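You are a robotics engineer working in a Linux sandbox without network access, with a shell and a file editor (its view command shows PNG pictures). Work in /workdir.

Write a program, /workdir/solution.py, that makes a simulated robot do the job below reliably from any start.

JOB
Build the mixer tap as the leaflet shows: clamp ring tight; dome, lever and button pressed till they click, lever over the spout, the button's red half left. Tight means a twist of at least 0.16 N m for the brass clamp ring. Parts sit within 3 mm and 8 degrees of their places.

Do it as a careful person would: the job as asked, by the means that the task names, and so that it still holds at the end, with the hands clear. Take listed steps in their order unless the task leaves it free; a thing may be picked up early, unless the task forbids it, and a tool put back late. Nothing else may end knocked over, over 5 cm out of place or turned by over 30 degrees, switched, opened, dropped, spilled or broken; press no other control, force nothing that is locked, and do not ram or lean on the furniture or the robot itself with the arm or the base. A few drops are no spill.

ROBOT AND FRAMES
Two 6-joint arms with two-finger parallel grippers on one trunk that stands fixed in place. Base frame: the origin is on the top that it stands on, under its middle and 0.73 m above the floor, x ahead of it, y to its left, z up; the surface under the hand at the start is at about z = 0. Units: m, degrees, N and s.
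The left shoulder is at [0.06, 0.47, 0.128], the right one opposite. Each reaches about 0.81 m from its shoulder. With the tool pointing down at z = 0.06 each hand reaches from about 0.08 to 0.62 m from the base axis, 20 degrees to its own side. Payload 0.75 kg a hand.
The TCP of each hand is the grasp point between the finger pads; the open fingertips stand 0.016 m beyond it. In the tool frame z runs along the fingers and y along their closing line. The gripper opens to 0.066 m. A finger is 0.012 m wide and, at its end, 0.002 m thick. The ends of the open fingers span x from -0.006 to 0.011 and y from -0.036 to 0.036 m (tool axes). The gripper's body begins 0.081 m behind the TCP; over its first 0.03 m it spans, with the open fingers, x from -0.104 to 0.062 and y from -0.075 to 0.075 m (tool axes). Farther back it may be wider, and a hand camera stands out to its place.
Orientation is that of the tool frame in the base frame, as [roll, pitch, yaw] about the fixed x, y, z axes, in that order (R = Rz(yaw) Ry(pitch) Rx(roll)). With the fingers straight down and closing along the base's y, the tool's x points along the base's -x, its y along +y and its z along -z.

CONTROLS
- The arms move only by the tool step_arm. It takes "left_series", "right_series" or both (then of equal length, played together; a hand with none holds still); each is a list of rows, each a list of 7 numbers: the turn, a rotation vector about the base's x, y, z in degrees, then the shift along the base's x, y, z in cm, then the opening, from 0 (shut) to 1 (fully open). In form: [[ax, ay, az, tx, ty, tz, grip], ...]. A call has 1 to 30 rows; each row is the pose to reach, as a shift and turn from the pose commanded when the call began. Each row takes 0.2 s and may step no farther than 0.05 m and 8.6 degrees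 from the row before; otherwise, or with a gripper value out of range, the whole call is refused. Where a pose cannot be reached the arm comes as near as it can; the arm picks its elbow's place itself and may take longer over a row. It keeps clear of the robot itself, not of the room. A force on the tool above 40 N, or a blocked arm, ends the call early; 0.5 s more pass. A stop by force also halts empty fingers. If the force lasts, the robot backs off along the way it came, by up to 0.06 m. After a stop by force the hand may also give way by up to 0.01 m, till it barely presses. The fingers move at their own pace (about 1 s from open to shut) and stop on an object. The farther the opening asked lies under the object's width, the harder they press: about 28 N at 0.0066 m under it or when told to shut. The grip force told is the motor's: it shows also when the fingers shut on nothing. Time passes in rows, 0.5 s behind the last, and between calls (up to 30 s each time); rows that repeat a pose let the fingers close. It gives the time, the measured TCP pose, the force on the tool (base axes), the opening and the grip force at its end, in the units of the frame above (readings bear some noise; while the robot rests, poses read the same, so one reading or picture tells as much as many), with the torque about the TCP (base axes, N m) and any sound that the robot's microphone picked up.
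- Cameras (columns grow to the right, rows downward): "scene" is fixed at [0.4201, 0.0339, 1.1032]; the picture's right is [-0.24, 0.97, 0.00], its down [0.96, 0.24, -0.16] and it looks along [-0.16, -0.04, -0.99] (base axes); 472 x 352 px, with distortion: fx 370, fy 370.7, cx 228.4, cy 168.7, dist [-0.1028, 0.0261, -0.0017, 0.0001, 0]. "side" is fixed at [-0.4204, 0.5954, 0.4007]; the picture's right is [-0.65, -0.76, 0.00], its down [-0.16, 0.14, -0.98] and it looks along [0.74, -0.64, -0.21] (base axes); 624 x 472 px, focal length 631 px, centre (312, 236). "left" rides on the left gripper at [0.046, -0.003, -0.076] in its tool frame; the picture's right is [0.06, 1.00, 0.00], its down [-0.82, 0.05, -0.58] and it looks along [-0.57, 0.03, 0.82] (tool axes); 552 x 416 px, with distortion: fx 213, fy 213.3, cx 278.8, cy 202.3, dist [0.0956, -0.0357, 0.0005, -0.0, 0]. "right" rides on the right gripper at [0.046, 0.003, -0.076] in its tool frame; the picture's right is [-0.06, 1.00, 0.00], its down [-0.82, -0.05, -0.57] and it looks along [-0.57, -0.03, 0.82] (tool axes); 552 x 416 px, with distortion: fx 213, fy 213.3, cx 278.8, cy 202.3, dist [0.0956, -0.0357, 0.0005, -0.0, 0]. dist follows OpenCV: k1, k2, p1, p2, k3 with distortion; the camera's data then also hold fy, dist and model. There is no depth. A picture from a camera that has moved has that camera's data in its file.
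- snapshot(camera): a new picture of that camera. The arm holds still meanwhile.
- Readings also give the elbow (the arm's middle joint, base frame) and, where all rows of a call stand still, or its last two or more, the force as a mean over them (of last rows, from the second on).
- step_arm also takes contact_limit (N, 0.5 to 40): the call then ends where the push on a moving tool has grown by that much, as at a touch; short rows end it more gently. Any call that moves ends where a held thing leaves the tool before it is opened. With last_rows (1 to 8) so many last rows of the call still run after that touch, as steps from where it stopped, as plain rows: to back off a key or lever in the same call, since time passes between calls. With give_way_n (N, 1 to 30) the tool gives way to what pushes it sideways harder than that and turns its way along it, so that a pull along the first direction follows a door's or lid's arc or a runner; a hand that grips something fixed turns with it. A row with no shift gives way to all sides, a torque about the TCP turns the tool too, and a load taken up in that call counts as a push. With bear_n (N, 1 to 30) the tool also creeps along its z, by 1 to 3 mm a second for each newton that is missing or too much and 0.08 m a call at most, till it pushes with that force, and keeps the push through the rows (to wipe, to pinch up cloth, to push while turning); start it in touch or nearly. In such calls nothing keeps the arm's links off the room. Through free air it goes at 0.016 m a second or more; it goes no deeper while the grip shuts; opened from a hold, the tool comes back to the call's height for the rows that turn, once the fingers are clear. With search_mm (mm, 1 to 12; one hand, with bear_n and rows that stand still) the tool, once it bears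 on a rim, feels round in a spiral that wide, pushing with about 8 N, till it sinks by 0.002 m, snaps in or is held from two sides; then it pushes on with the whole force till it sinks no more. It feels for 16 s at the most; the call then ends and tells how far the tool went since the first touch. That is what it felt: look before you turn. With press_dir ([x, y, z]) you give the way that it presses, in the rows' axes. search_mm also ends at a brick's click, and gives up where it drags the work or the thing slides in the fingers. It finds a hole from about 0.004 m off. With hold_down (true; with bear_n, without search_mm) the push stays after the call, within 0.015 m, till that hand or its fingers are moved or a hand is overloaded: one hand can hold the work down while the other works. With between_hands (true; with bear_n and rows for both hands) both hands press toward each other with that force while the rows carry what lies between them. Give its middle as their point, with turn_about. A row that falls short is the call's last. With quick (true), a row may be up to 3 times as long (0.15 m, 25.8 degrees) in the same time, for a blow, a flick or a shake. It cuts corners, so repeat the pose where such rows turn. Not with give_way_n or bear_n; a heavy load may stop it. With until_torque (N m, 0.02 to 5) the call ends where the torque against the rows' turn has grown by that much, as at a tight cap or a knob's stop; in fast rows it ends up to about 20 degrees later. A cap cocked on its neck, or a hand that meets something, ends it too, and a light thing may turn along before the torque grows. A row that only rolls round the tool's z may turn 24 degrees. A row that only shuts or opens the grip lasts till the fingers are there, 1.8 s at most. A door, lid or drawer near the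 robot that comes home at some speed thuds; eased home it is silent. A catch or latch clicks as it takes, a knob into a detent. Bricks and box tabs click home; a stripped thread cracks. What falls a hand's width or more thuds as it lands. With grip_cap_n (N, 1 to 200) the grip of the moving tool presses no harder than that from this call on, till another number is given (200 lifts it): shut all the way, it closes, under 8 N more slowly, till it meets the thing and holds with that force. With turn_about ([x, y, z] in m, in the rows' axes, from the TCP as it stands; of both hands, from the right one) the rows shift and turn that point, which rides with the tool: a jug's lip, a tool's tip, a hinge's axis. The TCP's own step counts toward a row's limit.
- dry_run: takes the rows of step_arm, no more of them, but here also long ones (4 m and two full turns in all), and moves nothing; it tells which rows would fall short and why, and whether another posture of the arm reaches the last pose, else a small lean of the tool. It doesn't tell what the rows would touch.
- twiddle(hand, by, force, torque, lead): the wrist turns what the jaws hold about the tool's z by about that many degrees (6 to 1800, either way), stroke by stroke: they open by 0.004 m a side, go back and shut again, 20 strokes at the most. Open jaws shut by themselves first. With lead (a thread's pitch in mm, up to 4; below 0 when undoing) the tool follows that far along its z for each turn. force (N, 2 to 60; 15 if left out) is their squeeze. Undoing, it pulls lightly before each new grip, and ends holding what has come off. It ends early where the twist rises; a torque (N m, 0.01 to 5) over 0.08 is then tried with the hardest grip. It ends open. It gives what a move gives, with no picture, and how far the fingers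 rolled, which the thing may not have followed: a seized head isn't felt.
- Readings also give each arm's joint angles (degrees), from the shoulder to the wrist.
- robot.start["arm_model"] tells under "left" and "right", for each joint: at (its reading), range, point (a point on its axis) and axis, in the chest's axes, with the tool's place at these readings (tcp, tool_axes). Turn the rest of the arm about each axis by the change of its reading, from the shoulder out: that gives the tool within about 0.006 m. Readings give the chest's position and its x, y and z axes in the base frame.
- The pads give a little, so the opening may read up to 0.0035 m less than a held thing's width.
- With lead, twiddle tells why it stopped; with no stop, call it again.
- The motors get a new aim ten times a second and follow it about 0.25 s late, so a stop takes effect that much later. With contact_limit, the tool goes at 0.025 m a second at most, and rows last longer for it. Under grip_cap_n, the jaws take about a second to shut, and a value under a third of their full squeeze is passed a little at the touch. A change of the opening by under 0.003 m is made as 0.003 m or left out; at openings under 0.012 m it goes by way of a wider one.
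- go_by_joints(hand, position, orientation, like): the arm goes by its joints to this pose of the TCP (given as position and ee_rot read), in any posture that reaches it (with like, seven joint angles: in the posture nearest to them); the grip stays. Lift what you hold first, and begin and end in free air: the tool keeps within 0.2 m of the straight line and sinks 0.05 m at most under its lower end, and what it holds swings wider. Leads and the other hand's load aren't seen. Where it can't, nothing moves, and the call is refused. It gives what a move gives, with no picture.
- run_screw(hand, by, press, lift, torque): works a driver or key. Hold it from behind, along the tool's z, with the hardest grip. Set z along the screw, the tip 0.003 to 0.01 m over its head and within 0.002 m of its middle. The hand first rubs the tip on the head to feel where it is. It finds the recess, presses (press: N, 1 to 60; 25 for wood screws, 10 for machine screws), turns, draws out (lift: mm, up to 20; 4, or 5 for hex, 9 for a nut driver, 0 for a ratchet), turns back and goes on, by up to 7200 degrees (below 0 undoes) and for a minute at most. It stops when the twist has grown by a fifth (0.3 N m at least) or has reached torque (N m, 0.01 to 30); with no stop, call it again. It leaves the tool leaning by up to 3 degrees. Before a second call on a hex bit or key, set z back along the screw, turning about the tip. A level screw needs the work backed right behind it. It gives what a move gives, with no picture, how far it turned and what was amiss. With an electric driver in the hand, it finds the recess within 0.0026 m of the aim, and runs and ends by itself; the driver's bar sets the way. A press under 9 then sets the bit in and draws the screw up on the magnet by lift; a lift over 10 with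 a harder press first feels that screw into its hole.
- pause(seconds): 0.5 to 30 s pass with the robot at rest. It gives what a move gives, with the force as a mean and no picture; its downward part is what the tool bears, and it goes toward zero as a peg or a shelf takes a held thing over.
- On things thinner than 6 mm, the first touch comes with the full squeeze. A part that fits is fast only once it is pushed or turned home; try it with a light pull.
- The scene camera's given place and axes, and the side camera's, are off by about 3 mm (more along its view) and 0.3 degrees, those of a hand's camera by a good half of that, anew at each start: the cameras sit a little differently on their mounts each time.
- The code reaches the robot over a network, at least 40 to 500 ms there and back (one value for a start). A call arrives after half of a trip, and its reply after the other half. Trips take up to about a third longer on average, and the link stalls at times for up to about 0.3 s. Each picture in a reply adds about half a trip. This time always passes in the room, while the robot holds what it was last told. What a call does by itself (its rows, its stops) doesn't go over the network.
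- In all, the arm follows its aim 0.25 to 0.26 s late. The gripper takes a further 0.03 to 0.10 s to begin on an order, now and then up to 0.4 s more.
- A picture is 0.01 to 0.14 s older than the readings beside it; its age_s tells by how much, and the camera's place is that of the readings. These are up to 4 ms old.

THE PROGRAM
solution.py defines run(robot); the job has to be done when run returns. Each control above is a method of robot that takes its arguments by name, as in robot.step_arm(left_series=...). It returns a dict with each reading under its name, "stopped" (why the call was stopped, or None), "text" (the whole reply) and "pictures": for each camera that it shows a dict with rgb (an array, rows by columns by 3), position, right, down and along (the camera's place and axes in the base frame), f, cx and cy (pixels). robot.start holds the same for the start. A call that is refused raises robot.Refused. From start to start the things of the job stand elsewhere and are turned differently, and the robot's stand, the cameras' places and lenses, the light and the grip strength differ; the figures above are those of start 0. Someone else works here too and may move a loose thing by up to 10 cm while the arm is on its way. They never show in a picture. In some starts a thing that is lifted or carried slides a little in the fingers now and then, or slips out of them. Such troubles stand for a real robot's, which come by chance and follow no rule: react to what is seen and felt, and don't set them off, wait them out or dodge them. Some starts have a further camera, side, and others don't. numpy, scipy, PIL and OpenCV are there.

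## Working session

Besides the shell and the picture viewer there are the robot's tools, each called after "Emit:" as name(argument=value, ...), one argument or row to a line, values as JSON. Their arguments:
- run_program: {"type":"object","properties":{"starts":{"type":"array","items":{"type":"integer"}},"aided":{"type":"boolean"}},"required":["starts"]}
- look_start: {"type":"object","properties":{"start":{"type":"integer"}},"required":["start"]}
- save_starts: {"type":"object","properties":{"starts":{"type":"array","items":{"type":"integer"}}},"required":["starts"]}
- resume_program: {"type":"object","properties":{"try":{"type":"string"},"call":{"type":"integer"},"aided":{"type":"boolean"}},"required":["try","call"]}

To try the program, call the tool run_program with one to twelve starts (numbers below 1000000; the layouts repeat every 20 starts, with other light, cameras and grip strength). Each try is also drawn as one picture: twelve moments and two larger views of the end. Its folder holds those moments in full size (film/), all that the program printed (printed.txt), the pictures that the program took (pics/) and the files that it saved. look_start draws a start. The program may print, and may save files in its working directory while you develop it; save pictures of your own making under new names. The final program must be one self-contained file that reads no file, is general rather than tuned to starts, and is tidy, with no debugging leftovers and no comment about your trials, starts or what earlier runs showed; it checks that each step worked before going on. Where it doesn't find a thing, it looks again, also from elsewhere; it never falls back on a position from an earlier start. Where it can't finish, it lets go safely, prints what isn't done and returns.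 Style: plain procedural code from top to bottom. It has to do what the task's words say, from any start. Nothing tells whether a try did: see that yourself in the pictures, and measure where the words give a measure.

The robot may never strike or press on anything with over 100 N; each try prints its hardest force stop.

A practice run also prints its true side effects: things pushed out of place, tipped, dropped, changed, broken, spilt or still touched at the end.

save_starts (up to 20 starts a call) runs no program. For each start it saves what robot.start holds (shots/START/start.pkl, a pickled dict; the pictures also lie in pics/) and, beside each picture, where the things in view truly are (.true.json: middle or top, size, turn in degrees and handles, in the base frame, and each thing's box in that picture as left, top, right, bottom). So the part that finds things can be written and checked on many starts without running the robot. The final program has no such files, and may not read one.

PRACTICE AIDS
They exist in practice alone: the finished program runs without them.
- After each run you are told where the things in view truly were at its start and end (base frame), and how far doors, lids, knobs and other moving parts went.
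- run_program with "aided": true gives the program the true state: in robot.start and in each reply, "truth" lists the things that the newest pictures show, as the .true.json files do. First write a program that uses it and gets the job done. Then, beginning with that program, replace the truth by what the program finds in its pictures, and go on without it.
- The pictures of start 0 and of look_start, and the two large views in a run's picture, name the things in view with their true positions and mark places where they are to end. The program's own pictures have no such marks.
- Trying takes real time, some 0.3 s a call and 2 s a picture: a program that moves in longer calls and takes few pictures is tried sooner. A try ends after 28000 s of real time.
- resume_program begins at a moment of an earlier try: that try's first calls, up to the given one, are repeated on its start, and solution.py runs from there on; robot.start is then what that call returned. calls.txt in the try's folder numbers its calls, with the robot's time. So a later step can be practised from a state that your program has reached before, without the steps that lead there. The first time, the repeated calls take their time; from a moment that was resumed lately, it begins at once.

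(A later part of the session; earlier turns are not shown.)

```bash
cd /workdir && cat dev/a_core.py dev/b_model.py
```

```text
"""Builds the mixer tap: seal, cartridge, clamp ring, dome, limiter ring, lever, button, rod.

Lengths are in metres and poses are 4 x 4 matrices. Each arm first calibrates itself against the
tap's board, so that a "pose" below is where the hand truly is, not where its motors read it.
"""
import cv2
import numpy as np
from scipy import ndimage
from scipy.spatial.transform import Rotation

MM = 0.001
DEG = np.pi / 180
DOWN = np.diag([-1.0, 1.0, -1.0, 1.0])


class Setback(Exception):
    """A step went wrong in a way that calls for looking again and starting it afresh."""


# ---------------------------------------------------------------- geometry

def shift(x=0.0, y=0.0, z=0.0):
    pose = np.eye(4)
    pose[:3, 3] = x, y, z
    return pose


def turn(vector):
    pose = np.eye(4)
    pose[:3, :3] = cv2.Rodrigues(np.array(vector, float))[0]
    return pose


def spin(angle):
    return turn([0, 0, angle])


def inverse(pose):
    return np.linalg.inv(pose)


def apply(pose, points):
    return np.asarray(points) @ pose[:3, :3].T + pose[:3, 3]


def nudged(pose, step):
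    """The pose shifted by step[:3] and turned about its own origin by step[3:]."""
    out = turn(step[3:]) @ pose
    out[:3, 3] = pose[:3, 3] + step[:3]
    return out


def difference(pose, start):
    """The step that nudges start into pose."""
    vector = Rotation.from_matrix(pose[:3, :3] @ start[:3, :3].T).as_rotvec()
    return np.r_[pose[:3, 3] - start[:3, 3], vector]


def wrapped(angle, period=2 * np.pi):
    return (angle + period / 2) % period - period / 2


def heading(pose):
    """The turn about the vertical, of an upright part or of a hand that points down."""
    return np.arctan2(-pose[0, 1], pose[1, 1])


def tilt(pose):
    return np.arccos(np.clip(pose[2, 2], -1, 1))


def raised(pose, rise):
    return shift(0, 0, rise) @ pose


def at_height(pose, height):
    return raised(pose, height - pose[2, 3])


def apart(pose, other):
    return np.hypot(*(pose - other)[:2, 3])


def hand_down(point, yaw):
    return shift(*point) @ spin(yaw) @ DOWN


# ---------------------------------------------------------------- the arms' kinematics

JOINTS = [0, 1, 3, 4, 5, 6]
PLAY = np.array([0.15, 0.55, 0.42, 0.2, 0.2, 0.2]) * DEG   # how far a moving joint trails its aim
STIFFNESS = np.array([43.0, 265.0, 227.0, 10.0, 37.0, 10.4])   # N m per radian
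TOUCH = 4.0   # a push above this, in N, is more than friction
# What an arm calibrates, with the spread expected: joint offsets (6), bending of shoulder and
# elbow (2), the camera's place on the hand (6), and the arm's x, y and turn about the tap (3).
SPREAD = np.r_[np.array([0.5, 0.4, 0.6, 1.5, 1.5, 2.5, 0.3, 0.3]) * DEG,
               [2 * MM] * 3, [0.2 * DEG] * 3, 10 * MM, 10 * MM, 1.5 * DEG]


def new_arm(robot, name, tap):
    start = robot.start
    model = start["arm_model"][name]
    chest = np.array(start["chest position"])
    axes = np.array(model["axis"], float)[JOINTS]
    home = shift(*(chest + model["tcp"]))
    home[:3, :3] = Rotation.from_matrix(np.array(model["tool_axes"]).T).as_matrix()
    arm = dict(robot=robot, name=name, side=1 if name == "left" else -1, home=home,
               axes=axes / np.linalg.norm(axes, axis=1)[:, None],
               points=np.array(model["point"])[JOINTS] + chest,
               at=np.array(model["at"])[JOINTS] * DEG,
               limits=np.array(model["range"])[JOINTS] * DEG,
               lag=np.zeros(6), grip=1.0, fix=np.zeros(len(SPREAD)), doubt=np.diag(SPREAD ** 2),
               tap=tap, clicks=0, held=None, parked=False)
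    take_readings(arm, start)
    arm["mount"] = inverse(arm["read"]) @ stated_pose(start["pictures"][name])
    return arm


def take_readings(arm, reply):
    name = arm["name"]
    arm["read"] = shift(*reply[name + "_position"])
    arm["read"][:3, :3] = Rotation.from_euler("xyz", reply[name + "_ee_rot"], degrees=True).as_matrix()
    arm["joints"] = np.array(reply[name + "_joint angles"])[JOINTS] * DEG
    arm["width"] = reply[name + "_width"]
    arm["push"] = reply[name + "_contact_force"][2]
    arm["twist"] = reply[name + "_torque"][2]
    heard = str(reply.get("heard") or "")
    arm["clicks"] += heard.count("snap") + heard.count("click") - heard.count("pop")


def forward(arm, joints):
    """The tool's pose at these joint angles, and its Jacobian."""
    chain, axes, points = np.eye(4), [], []
    for axis, point, angle in zip(arm["axes"], arm["points"], joints - arm["at"]):
        axes.append(chain[:3, :3] @ axis)
        points.append(apply(chain, point))
        link = turn(axis * angle)
        link[:3, 3] = point - link[:3, :3] @ point
        chain = chain @ link
    tool = chain @ arm["home"]
    return tool, np.hstack([np.cross(axes, tool[:3, 3] - points), axes]).T


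def solve_joints(arm, pose, joints):
    """The joint angles for a pose, found from a guess; None where there are none."""
    for _ in range(25):
        tool, jacobian = forward(arm, joints)
        error = difference(pose, tool)
        if np.abs(error).max() < 1e-5:
            return joints
        step = np.linalg.solve(jacobian.T @ jacobian + 1e-7 * np.eye(6), jacobian.T @ error)
        joints = joints + step * min(1.0, 0.5 / np.abs(step).max())
    return None


def reach_out(joints):
    """How level the upper arm and the forearm lie, which is what bends them."""
    return np.sin(joints[1] + 11.3 * DEG), np.sin(joints[1] + joints[2])


def joint_error(joints, fix):
    upper, fore = reach_out(joints)
    return fix[:6] + [0, fix[6] * upper, fix[7] * fore, 0, 0, 0]


def sag(joints):
    upper, fore = reach_out(joints)
    return np.array([0, 0.8 * upper + 0.45 * fore, 0.45 * fore, 0, 0, 0]) * DEG


def footing(arm, fix):
    """How the arm as a whole stands off its nominal place."""
    return nudged(arm["tap"], np.r_[fix[14:16], 0, 0, 0, fix[16]]) @ inverse(arm["tap"])


def true_pose(arm, read=None, joints=None, fix=None):
    """Where the tool truly is at a reading (the newest, if none is given)."""
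    read = arm["read"] if read is None else read
    joints = arm["joints"] if joints is None else joints
    fix = arm["fix"] if fix is None else fix
    bent = forward(arm, joints + joint_error(joints, fix))[0]
    return footing(arm, fix) @ bent @ inverse(forward(arm, joints)[0]) @ read


def to_wrist(arm, pose):
    return apply(pose, [0, 0, -0.2]) - arm["points"][1]


def bearing(arm, point):
    """The direction of a point from the shoulder, which is the hand's yaw at no roll."""
    return np.arctan2(point[1] - arm["points"][1][1], point[0] - arm["points"][1][0])


def joints_for(arm, pose, margin=2 * DEG):
    """The joint readings that put the tool truly at this pose; None if it is out of reach."""
    pose = inverse(footing(arm, arm["fix"])) @ pose
    away = to_wrist(arm, pose)
    swing = -arm["side"] * np.arctan2(away[1], away[0])
    roll = wrapped(swing + arm["side"] * heading(pose))
    joints = solve_joints(arm, pose, np.array([swing, 0.4, 1.2, 0.0, 1.55, roll]))
    if joints is None:
        return None
    joints = joints - joint_error(joints, arm["fix"])
    joints[5] = wrapped(joints[5])
    low, high = arm["limits"].T
    return joints if np.all(joints > low + margin) and np.all(joints < high - margin) else None


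# ---------------------------------------------------------------- moving

def play_rows(arm, steps, **options):
    """Sends steps (shift and turn from the present aim); False if the twist asked for ends them."""
    rows = [[*map(float, step[3:] / DEG), *map(float, step[:3] * 100), float(arm["grip"])]
            for step in np.array(steps, float)]
    reply = arm["robot"].step_arm(**{arm["name"] + "_series": rows}, **options)
    take_readings(arm, reply)
    stop = reply["stopped"] or ("out of reach" if "out of reach" in reply["text"] else None)
    if stop:
        arm["lag"] = np.zeros(6)
        if "until_torque" not in options:
            raise Setback(stop)
    return not stop


def fine_joints(arm):
    """The joint angles worked out from the pose, which is read more finely than they are."""
    joints = solve_joints(arm, arm["read"], arm["joints"])
    return arm["joints"] if joints is None else joints


def way_between(arm, first, last, count):
    """Poses from one posture to another, on an arc round the shoulder."""
    centre = arm["points"][0] * [1, 1, 0]
    ends = np.array([forward(arm, joints)[0][:3, 3] for joints in (first, last)]) - centre
    radii = np.hypot(ends[:, 0], ends[:, 1])
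    angles = np.unwrap(np.arctan2(ends[:, 1], ends[:, 0]))
    poses = []
    for part in np.linspace(0, 1, count + 1):
        blend = np.array([1 - part, part])
        radius, angle = blend @ radii, blend @ angles
        pose = forward(arm, blend @ [first, last])[0]
        pose[:3, 3] = centre + [radius * np.cos(angle), radius * np.sin(angle), blend @ ends[:, 2]]
        poses.append(pose)
    return poses


def drive(arm, goal, pace=0.03, load=0.0, **options):
    """Takes the joints to these readings, aiming past them by their play, their sag and what
    they yield to a downward push of load newtons."""
    before = fine_joints(arm)
    moving = (np.abs(goal - before) > 0.04 * DEG) | (load > 0)
    first = before + arm["lag"] - sag(before)
    beyond = -load * forward(arm, goal)[1][2] / STIFFNESS if load else PLAY * np.sign(goal - before)
    last = np.where(moving, goal + beyond - sag(goal), first)
    rough = way_between(arm, first, last, 8)
    legs = np.array([difference(b, a) for a, b in zip(rough, rough[1:])])
    count = 1 + int(8 * max(np.linalg.norm(legs[:, :3], axis=1).max() / pace,
                            np.linalg.norm(legs[:, 3:], axis=1).max() / (8 * DEG)))
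    poses = way_between(arm, first, last, count)
    for begin in range(0, count, 30):
        if not play_rows(arm, [difference(pose, poses[begin]) for pose in poses[begin + 1:begin + 31]], **options):
            return False
    after = fine_joints(arm)
    arm["lag"] = last + sag(after) - after
    if load == 0 and arm["push"] < TOUCH:
        trailing = PLAY * np.sign(after - before)
        arm["lag"] = np.where(np.abs(after - before) > 2 * DEG,
                              np.clip(arm["lag"], trailing - 0.1 * DEG, trailing + 0.1 * DEG),
                              np.clip(arm["lag"], -PLAY - 0.1 * DEG, PLAY + 0.1 * DEG))
    return True


def move(arm, pose, pace=0.03, load=0.0):
    goal = joints_for(arm, pose)
    if goal is None:
        raise Setback("out of reach")
    drive(arm, goal, pace, load)


def ease_off(arm):
    """Aims the joints at where they are, so that the hand presses on nothing."""
    for _ in range(3):
        aim = fine_joints(arm) - sag(arm["joints"])
        pose, jacobian = forward(arm, aim)
        step = difference(pose, forward(arm, aim + arm["lag"])[0])
        play_rows(arm, [step / 3, step * 2 / 3, step])
        if arm["push"] < TOUCH:
            break
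        arm["lag"] = -arm["push"] * jacobian[2] / STIFFNESS
    arm["lag"] = np.zeros(6)


def set_grip(arm, width, **options):
    arm["grip"] = float(np.clip(width / 0.066, 0, 1))
    play_rows(arm, np.zeros((2, 6)), **options)


# ---------------------------------------------------------------- cameras

def stated_pose(picture):
    pose = shift(*picture["position"])
    axes = np.array([picture["right"], picture["down"], picture["along"]], float)
    pose[:3, :3] = Rotation.from_matrix(axes.T).as_matrix()
    return pose


def as_view(picture):
    return dict(rgb=np.asarray(picture["rgb"], np.float32), pose=stated_pose(picture),
                focal=np.array([picture["f"], picture.get("fy", picture["f"])]),
                centre=np.array([picture["cx"], picture["cy"]]) - 0.5,
                dist=np.array(picture.get("dist", np.zeros(5)), float))


def camera_pose(arm, view, fix):
    return true_pose(arm, view["read"], view["joints"], fix) @ nudged(arm["mount"], fix[8:14])


def hand_view(arm, picture):
    view = as_view(picture)
    view.update(read=view["pose"] @ inverse(arm["mount"]), joints=arm["joints"], width=arm["width"])
    place_view(arm, view)
    return view


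def place_view(arm, view, pose=None):
    view["pose"] = camera_pose(arm, view, arm["fix"]) if pose is None else pose
    view["tool"] = view["pose"] @ inverse(nudged(arm["mount"], arm["fix"][8:14]))


def look(arm):
    return hand_view(arm, arm["robot"].snapshot(camera=arm["name"])["pictures"][arm["name"]])


def project(view, points, pose=None):
    """The pixels of points; far outside the picture for those that the lens cannot see."""
    local = apply(inverse(view["pose"] if pose is None else pose), points)
    depth = np.maximum(local[..., 2], 1e-6)
    x, y = local[..., 0] / depth, local[..., 1] / depth
    k1, k2, p1, p2, k3 = view["dist"]
    square = np.minimum(x * x + y * y, 3.0)
    gain = 1 + square * (k1 + square * (k2 + square * k3))
    bent = np.stack([x * gain + 2 * p1 * x * y + p2 * (square + 2 * x * x),
                     y * gain + 2 * p2 * x * y + p1 * (square + 2 * y * y)], -1)
    return np.where((square < 3.0)[..., None], bent * view["focal"] + view["centre"], -999.0)


def sight_lines(view, pixels):
    (fx, fy), (cx, cy) = view["focal"], view["centre"]
    matrix = np.array([[fx, 0, cx], [0, fy, cy], [0, 0, 1]])
    flat = cv2.undistortPoints(np.array(pixels, float).reshape(-1, 1, 2), matrix, view["dist"])[:, 0]
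    return np.c_[flat, np.ones(len(flat))] @ view["pose"][:3, :3].T


def on_level(view, pixels, height):
    lines, origin = sight_lines(view, pixels), view["pose"][:3, 3]
    return origin + lines * (height - origin[2]) / lines[:, 2:]


def sample(image, pixels):
    """The image's values at a two-dimensional array of pixels; NaN outside it."""
    pixels = pixels.astype(np.float32)
    return cv2.remap(image, pixels[..., 0], pixels[..., 1], cv2.INTER_LINEAR,
                     borderMode=cv2.BORDER_CONSTANT, borderValue=(np.nan,) * 3)


def edge_normals(view, points, tangents, pose=None):
    pixels = project(view, points, pose)
    along = project(view, points + 1e-4 * tangents, pose) - pixels
    along /= np.linalg.norm(along, axis=1)[:, None] + 1e-12
    return pixels, np.c_[along[:, 1], -along[:, 0]]


def profiles(image, pixels, normals, reach):
    """The image along each normal, in steps of half a pixel."""
    offsets = np.arange(-reach, reach + 0.1, 0.5)
    spots = pixels[:, None] + offsets[:, None] * normals[:, None]
    aside = np.c_[-normals[:, 1], normals[:, 0]][:, None]
    return offsets, sum(sample(image, spots + k * aside) for k in (-1, 0, 1)) / 3


def peaks(offsets, strength):
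    """Where each profile is strongest, to a fraction of a step, and how strong."""
    best = np.clip(strength.argmax(1), 1, len(offsets) - 2)
    a, b, c = (strength[np.arange(len(best)), best + k] for k in (-1, 0, 1))
    return offsets[best] + 0.5 * np.clip(0.5 * (a - c) / np.minimum(a - 2 * b + c, -1e-9), -1, 1), b


def robust_step(slopes, errors, noise, reach, prior, so_far):
    """A least-squares step that disregards stray edges; also its information and residuals."""
< truncated lines 390-425 >
... points agree."""
    pose, prior = guess, np.linalg.inv(doubt)
    for stage, reach in enumerate([None, 7, 4, 3]):
        points, tangents = board_outline(pose[:3, 3])
        pixels, normals = edge_normals(view, points, tangents, pose)
        slopes = np.stack([((project(view, points, nudged(pose, step)) - pixels) * normals).sum(1) / 1e-6
                           for step in 1e-6 * np.eye(6)], 1)
        reach = reach or 40
        offsets, colour = profiles(view["rgb"], pixels, normals, reach + 4)
        warm = warmth(ndimage.uniform_filter1d(np.nan_to_num(colour), 3, 1))
        light = colour[..., :2].mean(2)
        strength = np.nan_to_num(ndimage.gaussian_filter1d(light, 1.5, 1, order=1))
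        strength *= ((np.roll(warm, -6, 1) > 0.13) & (np.roll(warm, 6, 1) < np.roll(warm, -6, 1) - 0.17)
                     & (np.roll(colour[..., 2], 5, 1) > 0.42 * np.roll(colour[..., 2], -5, 1))
                     & (np.abs(offsets) <= reach))
        if stage == 0:
            broad = ndimage.gaussian_filter1d(np.clip(strength, 0, 2), 4, 1)
            tries = np.random.default_rng(0).multivariate_normal(np.zeros(6), 2 * doubt, 4000)
            index = np.clip(np.rint((tries @ slopes.T - offsets[0]) * 2), 0, len(offsets) - 1).astype(int)
            pose = nudged(pose, tries[broad[np.arange(len(points)), index].sum(1).argmax()])
            continue
        errors, height = peaks(offsets, strength)
        seen = height > 1
        step, information, left = robust_step(slopes[seen], errors[seen], 0.6, reach, prior,
                                              difference(pose, guess))
        pose = nudged(pose, step)
    return pose, information, prior @ difference(pose, guess), int((np.abs(left) < 0.7).sum())


JITTER = np.diag(np.r_[[0.35 * MM] * 3, [0.1 * DEG] * 3] ** 2)   # what calibration leaves unexplained


def camera_at_tap(arm, view, fix):
    """The camera's pose in the tap's frame by the calibration, and its slopes."""
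    def pose_at(values):
        return inverse(arm["tap"]) @ camera_pose(arm, view, values)
    pose = pose_at(fix)
    return pose, np.array([difference(pose_at(fix + step), pose) for step in 1e-5 * np.eye(len(fix))]).T / 1e-5


def learn(arm, slopes, information, pull):
    """A Kalman update of the arm's calibration."""
    arm["doubt"] = np.linalg.inv(np.linalg.inv(arm["doubt"]) + slopes.T @ information @ slopes)
    arm["fix"] = arm["fix"] + arm["doubt"] @ slopes.T @ pull


def sight_board(arm, view, slack=1.0, calibrate=True):
    """Places the view by the board in it and improves the calibration; False if it is not seen."""
    guess, slopes = camera_at_tap(arm, view, arm["fix"])
    pose, information, pull, count = fit_board(view, guess, slopes @ arm["doubt"] @ slopes.T + JITTER * slack ** 2)
    if count < 35:
        return False
    if calibrate:
        soften = np.linalg.inv(np.eye(6) + information @ JITTER)
        learn(arm, slopes, soften @ information, soften @ (information @ difference(pose, guess) + pull))
    place_view(arm, view, arm["tap"] @ pose)
    return True


# The outline of the shut finger on the tool's +y side, as its camera sees it.
FINGER = np.array([[15.6, 17.6, -20], [8.5, 0.3, 16.6], [-1.4, -0.1, 15.6], [-20, 5.2, -35]]) * MM
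FINGERTIP = 0.016   # beyond the TCP


def finger_corners(width):
    return [(FINGER + [0, width / 2, 0]) * [1, side, 1] for side in (1, -1)]


def sight_fingers(arm, view):
    """Calibrates the camera's place on the hand by the fingers' outline."""
    one, other = finger_corners(view["width"])
    edges = np.vstack([segment(a, b, count)[1:-1] for corners in (one, other[::-1])
                       for a, b, count in zip(corners, corners[1:], (14, 7, 14))])
    guess = pose = nudged(arm["mount"], arm["fix"][8:14])
    prior = np.linalg.inv(arm["doubt"][8:14, 8:14])
    for reach in (25, 10, 4, 3):
        pixels, normals = edge_normals(view, edges[:, :3], edges[:, 3:], pose)
        slopes = np.stack([((project(view, edges[:, :3], nudged(pose, step)) - pixels) * normals).sum(1) / 1e-6
                           for step in 1e-6 * np.eye(6)], 1)
        offsets, light = profiles(view["rgb"].mean(2), pixels, normals, reach + 3)
        strength = -np.nan_to_num(ndimage.gaussian_filter1d(light, 1.5, 1, order=1))
        errors, height = peaks(offsets, strength * (np.roll(light, -5, 1) < 50) * (np.abs(offsets) <= reach))
        seen = height > 1.5
        step, information, left = robust_step(slopes[seen], errors[seen], 0.7, reach, prior, difference(pose, guess))
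        pose = nudged(pose, step)
    if (np.abs(left) < 0.7).sum() < 35:
        return False
    learn(arm, np.eye(len(SPREAD))[8:14], information, (information + prior) @ difference(pose, guess))
    return True


def behind_fingers(view, pixels):
    """Which pixels of a hand's picture the fingers cover."""
    covered = np.zeros(pixels.shape[:-1], bool)
    for side, corners in zip((1, -1), finger_corners(view["width"])):
        outline = project(view, apply(view["tool"], corners))
        inside = np.ones_like(covered)
        for a, b in zip(outline, outline[1:]):
            inward = side * np.array([b[1] - a[1], a[0] - b[0]]) / np.linalg.norm(b - a)
            inside &= (pixels - a) @ inward > -2.5
        covered |= inside
    return covered


# ---------------------------------------------------------------- the parts' shapes

PLAIN, DARK, RED, BLUE, BRASS, GREY = range(6)   # colours; PLAIN is table or wood
ANY = 6                                           # a mirror, which may show any colour


def slab_corners(slab):
    return np.array([[side * half, y, z] for y, half, foot, top in slab
                     for side, z in ((-1, foot), (1, foot), (1, top), (-1, top))], float)


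def shape(profile, slabs=(), lines=(), rests=(90,), hole=ANY):
    """A part in its own frame (on its axis, at its foot), from sizes in mm.

    profile: the closed outline that is spun round the axis, as (radius, height, colour of the face
    that follows, whether the corner shows as an edge); slabs: square pieces along y, as a colour and
    two sections (y, half width, foot, top); lines: further straight edges; rests: the angles, in
    degrees about y, at which it can lie when it has fallen; hole: the colour seen through it."""
    solid = np.zeros((480, 140), np.uint8)
    cv2.fillPoly(solid, [np.rint(np.array(profile)[:, :2] * 4).astype(np.int32)], 1)
    edges, walls, faces, colours = [], [], [], []
    angles = np.linspace(0, 2 * np.pi, 25)
    rim = np.c_[np.cos(angles), np.sin(angles), 0 * angles]
    for (radius, height, colour, sharp), (next_radius, next_height, _, _) in zip(profile, profile[1:] + profile[:1]):
        if sharp:
            angles = np.linspace(0, 2 * np.pi, int(16 + 2.2 * radius), endpoint=False)
            cos, sin, zero = np.cos(angles), np.sin(angles), 0 * angles
            edges.append(np.c_[radius * cos, radius * sin, height + zero, -sin, cos, zero])
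        if radius == next_radius > 0 and next_height > height:
            walls.append((radius, height, next_height))
        one, other = rim * radius + [0, 0, height], rim * next_radius + [0, 0, next_height]
        for k in range(24 if radius or next_radius else 0):
            faces.append([one[k], one[k + 1], other[k + 1], other[k]])
            colours.append(colour)
    lines = list(lines)
    for colour, *sections in slabs:
        corners = slab_corners(sections)
        for k in range(4):
            after = (k + 1) % 4
            lines += [corners[[k, after]], corners[[k + 4, after + 4]], corners[[k, k + 4]]]
            faces.append(corners[[k, k + 4, after + 4, after]])
        faces += [corners[:4], corners[:3:-1]]
        colours += [colour] * 6
    edges += [segment(a, b, 3 + int(np.linalg.norm(np.subtract(a, b)) / 3)) for a, b in lines]
    faces = np.array(faces) * MM
    return dict(solid=cv2.erode(solid, np.ones((3, 3), np.uint8)).astype(bool),
                edges=np.vstack(edges) * np.r_[[MM] * 3, [1] * 3], walls=np.array(walls) * MM,
                slabs=[np.array(sections) * MM for _, *sections in slabs], faces=faces,
                rests=np.array(rests) * DEG, hole=hole,
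                middle=np.array([0, 0, faces[..., 2].max() / 2]), colours=np.array(colours), corners=np.unique(faces.reshape(-1, 3).round(5), axis=0))


BODY = shape([(0, 18, ANY, 0), (27.5, 18, ANY, 0), (27.5, 100, GREY, 1), (21, 100, BRASS, 0), (21, 112, BRASS, 1),
              (18, 112, BRASS, 1), (18, 82, BRASS, 0), (0, 82, BRASS, 0)])
SEAL = shape([(10.3, 0, DARK, 1), (16.7, 0, DARK, 1), (16.7, 8, DARK, 1), (10.3, 8, DARK, 1)])
CARTRIDGE = shape([(0, 0, BLUE, 0), (17.5, 0, BLUE, 1), (17.5, 8.4, GREY, 1), (17.5, 31.2, GREY, 1),
                   (12.1, 31.2, GREY, 0), (12.1, 43.4, GREY, 1), (0, 43.4, GREY, 0)],
                  [(GREY, (-4.5, 4.5, 43.4, 62), (4.5, 4.5, 43.4, 62)), (BLUE, (17.3, 3, 0, 20), (20.5, 3, 0, 20))])
RING = shape([(21.3, 0, BRASS, 1), (24, 0, BRASS, 1), (24, 19.5, BRASS, 1), (12.5, 20, BRASS, 1),
              (12.5, 16, BRASS, 0), (21.3, 16, BRASS, 0)], rests=(90, 180), hole=DARK)
DOME = shape([(25, 0, GREY, 1), (27, 0, ANY, 1), (27, 22, GREY, 1), (25, 30, GREY, 0), (20.8, 35, GREY, 0),
              (14.7, 35, DARK, 1), (14.7, 33, DARK, 0), (25, 27, DARK, 0)], rests=(90, 180), hole=DARK)
LIMITER = shape([(6.9, 0, RED, 1), (11.8, 0, RED, 1), (11.8, 9, RED, 1), (6.9, 9, RED, 1)])
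LEVER = shape([(0, 9, GREY, 0), (19, 9, GREY, 0), (19, 0, GREY, 0), (22, 0, ANY, 1), (22, 19, GREY, 1),
               (20.5, 22, GREY, 0), (8.6, 22, GREY, 0), (8.6, 30, GREY, 1), (4.4, 30, GREY, 1),
               (4.4, 24, GREY, 0), (0, 24, GREY, 0)], [(GREY, (-84, 7, 24, 28), (-20, 8.5, 15, 20))],
              rests=(90, -90, 146, -146, 180))
BUTTON = shape([(0, 0, GREY, 0), (4, 0, ANY, 1), (4, 5, GREY, 0), (9, 5, ANY, 1), (9, 13, GREY, 1),
                (7.9, 14, BLUE, 1), (0, 14, BLUE, 0)], lines=[((0, -7, 14), (0, 0, 14)), ((0, 0, 14), (0, 7, 14))] * 2,
               rests=(45, 90, 180))
BUTTON["colours"][(BUTTON["colours"] == BLUE) & (BUTTON["faces"][..., 0].mean(1) < 0)] = RED
ROD = shape([(0, 0, GREY, 0), (3, 0, ANY, 1), (3, 74, ANY, 0), (7, 77, ANY, 0), (7, 89, GREY, 1), (0, 90, GREY, 0)],
            rests=(87,))


def hidden_by(model, eye, points):
    """Which points the part hides from eye; all in the part's frame."""
    ways = eye - points
    ways /= np.linalg.norm(ways, axis=1)[:, None]
    probes = points[:, None] + np.geomspace(0.8 * MM, 0.09, 36)[:, None] * ways[:, None]
    x, y, z = np.moveaxis(probes, -1, 0)
    rows, columns = np.rint(z * 4000).astype(int), np.rint(np.hypot(x, y) * 4000).astype(int)
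    inside = (rows > 0) & model["solid"][np.clip(rows, 0, 479), np.minimum(columns, 139)]
    for slab in model["slabs"]:
        half, foot, top = (np.interp(y, slab[:, 0], slab[:, k], left=0, right=0) for k in (1, 2, 3))
        inside |= (np.abs(x) < half - 0.1 * MM) & (z > foot + 0.1 * MM) & (z < top - 0.1 * MM)
    return inside.any(1)


def visible_edges(view, model, pose):
    """Points and tangents, in the part's frame, of the edges that the view shows."""
    eye = apply(inverse(pose), view["pose"][:3, 3])
    edges = [model["edges"]]
    for radius, foot, top in model["walls"]:
        if np.hypot(*eye[:2]) > 1.2 * radius:
            for sign in (-1, 1):
                angle = np.arctan2(eye[1], eye[0]) + sign * np.arccos(radius / np.hypot(*eye[:2]))
                x, y = radius * np.cos(angle), radius * np.sin(angle)
                edges.append(segment((x, y, foot), (x, y, top), 2 + int((top - foot) / (3 * MM))))
    edges = np.vstack(edges)
    edges = edges[~hidden_by(model, eye, edges[:, :3])]
    points = apply(pose, edges[:, :3])
    beyond = apply(inverse(view["tool"]), points)[:, 2] > FINGERTIP
    hidden = beyond & behind_fingers(view, project(view, points))
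    for other, place in view.get("in the way", []):
        hidden |= hidden_by(other, apply(inverse(place), view["pose"][:3, 3]), apply(inverse(place), points))
    return edges[~hidden, :3], edges[~hidden, 3:]


def edge_strength(view, pixels, normals, reach):
    offsets, colour = profiles(view["rgb"], pixels, normals, reach + 2)
    slope = ndimage.gaussian_filter1d(colour, 1.5, 1, order=1)
    strength = np.linalg.norm(slope, axis=2) / np.sqrt((colour.mean(2) + 20) / 100)
    return offsets[4:-4], np.nan_to_num(strength[:, 4:-4])


def leeway(shifts, turns, frame=np.eye(4)):
    """The spread of a pose along and about a frame's axes, from millimetres and degrees."""
    return np.kron(np.eye(2), frame[:3, :3]) * np.r_[np.multiply(shifts, MM), np.multiply(turns, DEG)]


def fit_part(view, model, guess, spread, pivot=0.0):
    """The part's pose from its edges in a hand's view, and the share of the edges that agree.

    spread is that of the guess, whose turns are about the point at height pivot on the axis."""
    about = shift(0, 0, pivot)
    pose, prior, share = guess, np.linalg.inv(spread @ spread.T), 0.0
    for reach in (20, 8, 3, 2):
        points, tangents = visible_edges(view, model, pose)
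        if len(points) < 12:
            return guess, 0.0
        pixels, normals = edge_normals(view, apply(pose, points), tangents @ pose[:3, :3].T)
        slopes = np.stack([((project(view, apply(nudged(pose @ about, step) @ inverse(about), points)) - pixels)
                            * normals).sum(1) / 1e-6 for step in 1e-6 * np.eye(6)], 1)
        offsets, strength = edge_strength(view, pixels, normals, reach)
        so_far = difference(pose @ about, guess @ about)
        if reach > 3:
            broad = ndimage.gaussian_filter1d(np.sqrt(np.minimum(strength, 16)), reach / 8, 1)
            tries = np.random.default_rng(0).normal(size=(3000, 6)) @ spread.T * reach / 18
            index = np.clip(np.rint((tries @ slopes.T - offsets[0]) * 2), 0, len(offsets) - 1).astype(int)
            oddness = ((tries + so_far) @ prior * (tries + so_far)).sum(1)
            step = tries[(broad[np.arange(len(points)), index].mean(1) - 0.015 * oddness).argmax()]
        else:
            errors, height = peaks(offsets, strength * np.exp(-0.25 * (offsets / reach) ** 2))
            seen = height > 1.5
            step, _, left = robust_step(slopes[seen], errors[seen], 1.2, reach, prior, so_far)
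            share = (np.abs(left) < 0.8).sum() / max(12, (strength.max(1) > 0).sum())
        pose = nudged(pose @ about, step) @ inverse(about)
    return pose, share


def best_fit(view, model, guess, spread, other_guesses, wider, pivot=0.0):
    """The fit near the guess, unless a wider search finds a clearly better one."""
    def merit(fit):
        return fit[1] + likeness(view, model, fit[0], margin=False)[0][0]
    near = fit_part(view, model, guess, spread, pivot)
    far = max((fit_part(view, model, other, wider, pivot) for other in other_guesses), key=merit)
    return far if merit(far) > merit(near) + 0.17 else near
```

```bash
cd /workdir && sed -n 385,428p dev/a_core.py; cat dev/c_motion.py dev/d_plan.py
```

```text
    return offsets[best] + 0.5 * np.clip(0.5 * (a - c) / np.minimum(a - 2 * b + c, -1e-9), -1, 1), b


def robust_step(slopes, errors, noise, reach, prior, so_far):
    """A least-squares step that disregards stray edges; also its information and residuals."""
    step = np.zeros(slopes.shape[1])
    for scale in reach * np.array([0.6, 0.4, 0.25, 0.18, 0.18]):
        weights = (1 + ((errors - slopes @ step) / max(scale, 0.6)) ** 2) ** -2.0 / noise ** 2
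        information = slopes.T @ (slopes * weights[:, None])
        step = np.linalg.solve(information + prior, slopes.T @ (weights * errors) - prior @ so_far)
    return step, information, errors - slopes @ step


def segment(a, b, count):
    a, b = np.array(a, float), np.array(b, float)
    parts = (np.arange(count) + 0.5) / count
    return np.c_[a + parts[:, None] * (b - a), np.tile((b - a) / np.linalg.norm(b - a), (count, 1))]


# ---------------------------------------------------------------- calibration on the tap's board

# The tap's frame lies on its axis at table height, with the spout along -x.
BOARD_X, BOARD_Y, BOARD_TOP = (-0.105, 0.065), (-0.1, 0.1), 0.018


def board_outline(eye):
    """Points and tangents of the board's outline as seen from eye, in the tap's frame."""
    (x0, x1), (y0, y1) = BOARD_X, BOARD_Y
    sides = [((x0, y0), (x1, y0), eye[1] > y0), ((x1, y0), (x1, y1), eye[0] < x1),
             ((x1, y1), (x0, y1), eye[1] < y1), ((x0, y1), (x0, y0), eye[0] > x0)]
    edges = np.vstack([segment([*a, BOARD_TOP * top], [*b, BOARD_TOP * top], 55) for a, b, top in sides])
    return edges[:, :3], edges[:, 3:]


def warmth(rgb):
    return (rgb[..., 0] - rgb[..., 2]) / (rgb[..., 0] + rgb[..., 2] + 30)


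def fit_board(view, guess, doubt):
    """The camera's pose in the tap's frame from the board's edges, the information in them, the
    pull that they exert against the guess, and how many edge points agree."""
    pose, prior = guess, np.linalg.inv(doubt)
    for stage, reach in enumerate([None, 7, 4, 3]):
        points, tangents = board_outline(pose[:3, 3])


# ---------------------------------------------------------------- fine motion

def slopes_at(arm, point):
    """The joint angles, and the Jacobian of a point that rides with the tool."""
    joints = fine_joints(arm)
    jacobian = forward(arm, joints)[1]
    jacobian[:3] += np.cross(jacobian[3:].T, point - true_pose(arm)[:3, 3]).T
    return joints, jacobian


def settle(arm, goal, held=np.eye(4), near=0.6 * MM, level=1.2 * MM, tries=8):
    """Brings the tool, or what it holds, close to a goal that lies a few millimetres off.

    Only the shoulder and the wrist move, since the other joints stick and then jump too far."""
    for _ in range(tries):
        now = true_pose(arm) @ held
        error = difference(goal, now)
        off_level = error[2] > level or error[2] < -level and arm["push"] < TOUCH
        if not off_level and (arm["push"] > TOUCH or np.hypot(*error[:2]) < near and abs(error[5]) < 1.2 * DEG):
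            return
        joints, jacobian = slopes_at(arm, now[:3, 3])
        used, rows = ([1, 3, 4, 5], [0, 1, 2, 5]) if off_level else ([3, 4, 5], [0, 1, 5])
        step = np.zeros(6)
        step[used] = np.linalg.solve(jacobian[np.ix_(rows, used)], error[rows])
        drive(arm, joints + np.clip(step, -0.2, 0.2) * (np.abs(step) > 0.07 * DEG), 0.008)


def dip(arm, depth):
    """Lowers the tool by the shoulder alone, till it has sunk that far or meets something."""
    height = true_pose(arm)[2, 3] - depth
    for _ in range(8):
        left = true_pose(arm)[2, 3] - height
        if left < 0.5 * MM or arm["push"] > TOUCH:
            return
        joints, jacobian = slopes_at(arm, true_pose(arm)[:3, 3])
        drive(arm, joints - np.eye(6)[1] * np.clip(left, 1.5 * MM, 3 * MM) / jacobian[2, 1], 0.002)


def sink(arm, goal, force):
    """Lowers the tool straight to the goal, but only till it pushes with that force or a catch clicks."""
    load, clicks, aside = 0.0, arm["clicks"], np.zeros(2)
    for _ in range(40):
        now = true_pose(arm)
        if now[2, 3] < goal[2, 3] + 1 * MM or arm["push"] > force or arm["clicks"] > clicks or load > force + 15:
            break
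        if load == 0 and arm["push"] > TOUCH:
            load = arm["push"] + 4
        aside = np.clip(0.8 * aside + 0.5 * (goal - now)[:2, 3], -6 * MM, 6 * MM) * (load > 0)
        move(arm, shift(*aside) @ at_height(goal, max(goal[2, 3], now[2, 3] - (3 if load else 5) * MM)), 0.002, load)
        if load and true_pose(arm)[2, 3] > now[2, 3] - 1.5 * MM:
            load += 3
    ease_off(arm)


# ---------------------------------------------------------------- keeping clear

def block(frame, x, y, half_x, half_y, rounding, top):
    """An obstacle that stands on the table: a box with rounded corners."""
    return [*apply(frame, [x, y, 0])[:2], heading(frame), half_x, half_y, rounding, top]


def robot_blocks(arms):
    """The table, the camera mast with its foot, and the arms' bases."""
    base = np.eye(4)
    return [block(base, 0, 0, 9, 9, 0, 0), block(base, 0, 0, 0, 0, 0.052, 0.06), block(base, 0, 0, 0, 0, 0.045, 0.11),
            block(base, -0.08, 0, 0.075, 0, 0.028, 1)] + [block(base, *arm["points"][0][:2], 0, 0, 0.1, 0.2) for arm in arms]


def tap_blocks(tap):
    """The board, the spout, the body and the rod's tube."""
    return [block(tap, -0.02, 0, 0.085, 0.1, 0, BOARD_TOP), block(tap, -0.07, 0, 0.052, 0.016, 0, 0.085),
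            block(tap, 0, 0, 0, 0, 0.0275, 0.1), block(tap, 0.05, 0, 0, 0, 0.007, 0.06)]


def obstacles(room, without=None):
    blocks = room["fixtures"] + room["stands"]
    for name, pose in room["places"].items():
        if name != without:
            blocks += outline_blocks(PARTS[name]["model"], pose)
    return np.array(blocks)


def outline_blocks(model, pose):
    if tilt(pose) > 15 * DEG:
        corners = apply(pose, model["corners"])
        (x, y), (long, wide), angle = cv2.minAreaRect(corners[:, :2].astype(np.float32))
        return [[x, y, angle * DEG, long / 2, wide / 2, 0, corners[:, 2].max()]]
    blocks = [block(pose, 0, 0, 0, 0, radius, pose[2, 3] + top + 3 * MM) for radius, _, top in model["walls"]]
    return blocks + [block(pose, 0, slab[:, 0].mean(), slab[:, 1].max(), np.ptp(slab[:, 0]) / 2, 0,
                           pose[2, 3] + slab[:, 3].max()) for slab in model["slabs"]]


def gaps(blocks, balls):
    """How near some balls (x, y, z, radius) come to each obstacle."""
    x, y, yaw, half_x, half_y, rounding, top = blocks.T
    east, north = balls[:, :1] - x, balls[:, 1:2] - y
    along = np.abs(east * np.cos(yaw) + north * np.sin(yaw)) - half_x
    across = np.abs(north * np.cos(yaw) - east * np.sin(yaw)) - half_y
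    beside = np.hypot(np.maximum(along, 0), np.maximum(across, 0)) + np.minimum(np.maximum(along, across), 0)
    return (np.maximum(beside - rounding, balls[:, 2:3] - top) - balls[:, 3:]).min(0)


def hand_balls(width):
    """The hand as balls in the tool's frame."""
    balls = []
    for back in (0, 8, 16, 26, 38, 50, 65, 80):
        low, high, thick = (np.interp(back, [0, 50, 95], sizes) for sizes in ([-2, -24, -20], [9, 24, 20], [2, 23, 25]))
        balls += [[x, side * (width / MM / 2 + y), 16 - back, 0] for side in (-1, 1)
                  for x in (low, (low + high) / 2, high) for y in (0.1 * back, thick)]
    balls += [[x, y, -96, 15] for x in (-12, 12) for y in range(-60, 61, 20)] + [[48, 0, -84, 15]]
    balls += [[x, y, -108, 20] for x in (-84, -55) for y in (-10, 10)] + [[0, 0, z, 42] for z in (-140, -180, -220)]
    return np.array(balls) * MM


def carried(balls, pose):
    return np.c_[apply(pose, balls[:, :3]), balls[:, 3]]


def strain(arm, blocks, balls, pose, rise):
    """How awkward it is to take this pose and rise from it; infinite where it can't be done."""
    stretch = max(np.linalg.norm(to_wrist(arm, raised(pose, up))) for up in (0, rise))
    if stretch > 0.595:
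        return np.inf
    placed = carried(balls, pose)
    tips = balls[:, 2] > 0
    near_tips = gaps(blocks, placed[tips])
    near = min(gaps(blocks, placed[~tips]).min(), near_tips[blocks[:, 6] > placed[:, 2].min()].min(initial=1))
    if near_tips.min() < -0.5 * MM or near < 2 * MM:
        return np.inf
    joints = joints_for(arm, pose, 10 * DEG)
    if joints is None:
        return np.inf
    return (max(0, stretch - 0.56) / 0.025) ** 2 + (max(0, 0.02 - near) / 0.01) ** 2 \
        + (tilt(pose @ DOWN) / (28 * DEG)) ** 2 + 0.3 * (joints[5] / np.pi) ** 2


def plan(room, without, width, grips, source, goals, arms=None):
    """The easiest arm, grip and goal. Grips are tool poses in the part's frame; the source and
    each goal are a pose of the part and how far it has to rise there."""
    blocks, balls = obstacles(room, without), hand_balls(width)
    least, best = np.inf, None
    for arm in arms or room["arms"]:
        known = {}
        for grip in grips:
            first = 0.4 * arm["parked"] + (strain(arm, blocks, balls, source[0] @ grip, source[1]) if source else 0)
            for goal, rise in goals:
                if first < least:
                    key = tuple(np.rint((goal @ grip).ravel() * 999.7).astype(int))
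                    if key not in known:
                        known[key] = strain(arm, blocks, balls, goal @ grip, rise)
                    if first + known[key] < least:
                        least, best = first + known[key], (arm, grip, goal)
    if best is None:
        raise Setback("no hand can get at it")
    trace("plan", best[0]["name"], least, "lean", tilt(best[1] @ DOWN) / DEG, "yaws", heading(source[0] @ best[1]) / DEG, heading(best[2] @ best[1]) / DEG)
    return best


def within_reach(arm, pose):
    """The pose, leaning outward as far as it takes to reach it in comfort."""
    towards = bearing(arm, pose[:3, 3])
    for _ in range(20):
        if np.linalg.norm(to_wrist(arm, pose)) < 0.578:
            break
        pose = nudged(pose, np.array([0, 0, 0, np.sin(towards), -np.cos(towards), 0]) * 2 * DEG)
    return pose


def drawn_in(arm, pose):
    """A pose high up between this one and the shoulder."""
    towards = bearing(arm, pose[:3, 3])
    out = pose.copy()
    out[:3, 3] = arm["points"][1] + [0.31 * np.cos(towards), 0.31 * np.sin(towards), 0.11]
    return out


def travel(room, arm, pose, without=None):
    """Moves the hand to a pose by a way that is clear, once the other hand is out of it."""
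    for other in room["arms"]:
        if other is not arm and not other["parked"]:
            park(room, other)
    go_round(room, arm, pose, without)
    arm["parked"] = False


def go_round(room, arm, pose, without=None):
    blocks, balls = obstacles(room, without), hand_balls(max(arm["width"], arm["grip"] * 0.066))
    if arm["held"]:
        corners = apply(arm["held"]["pose"], PARTS[arm["held"]["name"]]["model"]["corners"])
        balls = np.vstack([balls, np.c_[corners, np.zeros(len(corners))]])
    here = true_pose(arm)
    wanted = min(0.015, *(gaps(blocks, carried(balls, end)).min() - 2 * MM for end in (here, pose)))
    top = max(here[2, 3], pose[2, 3])
    leaving = [[], [at_height(here, top)], [at_height(here, top + 0.05)], [drawn_in(arm, here)],
               [raised(here, 0.05), drawn_in(arm, here)]]
    arriving = [[], [at_height(pose, top)], [at_height(pose, top + 0.05)], [drawn_in(arm, pose)],
                [drawn_in(arm, pose), raised(pose, 0.05)]]
    widest, best = min(wanted, 2 * MM) - 1e-6, None
    for i, k in sorted(np.ndindex(5, 5), key=sum):
        route = [fine_joints(arm)] + [joints_for(arm, within_reach(arm, stop)) for stop in leaving[i] + arriving[k]]
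        route.append(joints_for(arm, pose))
        if any(joints is None for joints in route):
            continue
        gap = min(gaps(blocks, carried(balls, true_pose(arm, read, a + (b - a) * count / 16))).min()
                  for a, b in zip(route, route[1:]) for count, read in enumerate(way_between(arm, a, b, 16)))
        if gap > widest:
            widest, best = gap, route
        if gap >= wanted:
            break
    if best is None:
        raise Setback("no clear way")
    for joints in best[1:]:
        drive(arm, joints)


def park(room, arm):
    arm["grip"] = 1.0
    point = arm["points"][1] + [0.27, -0.03 * arm["side"], 0.14]
    go_round(room, arm, hand_down(point, bearing(arm, point)))
    arm["parked"] = True
```

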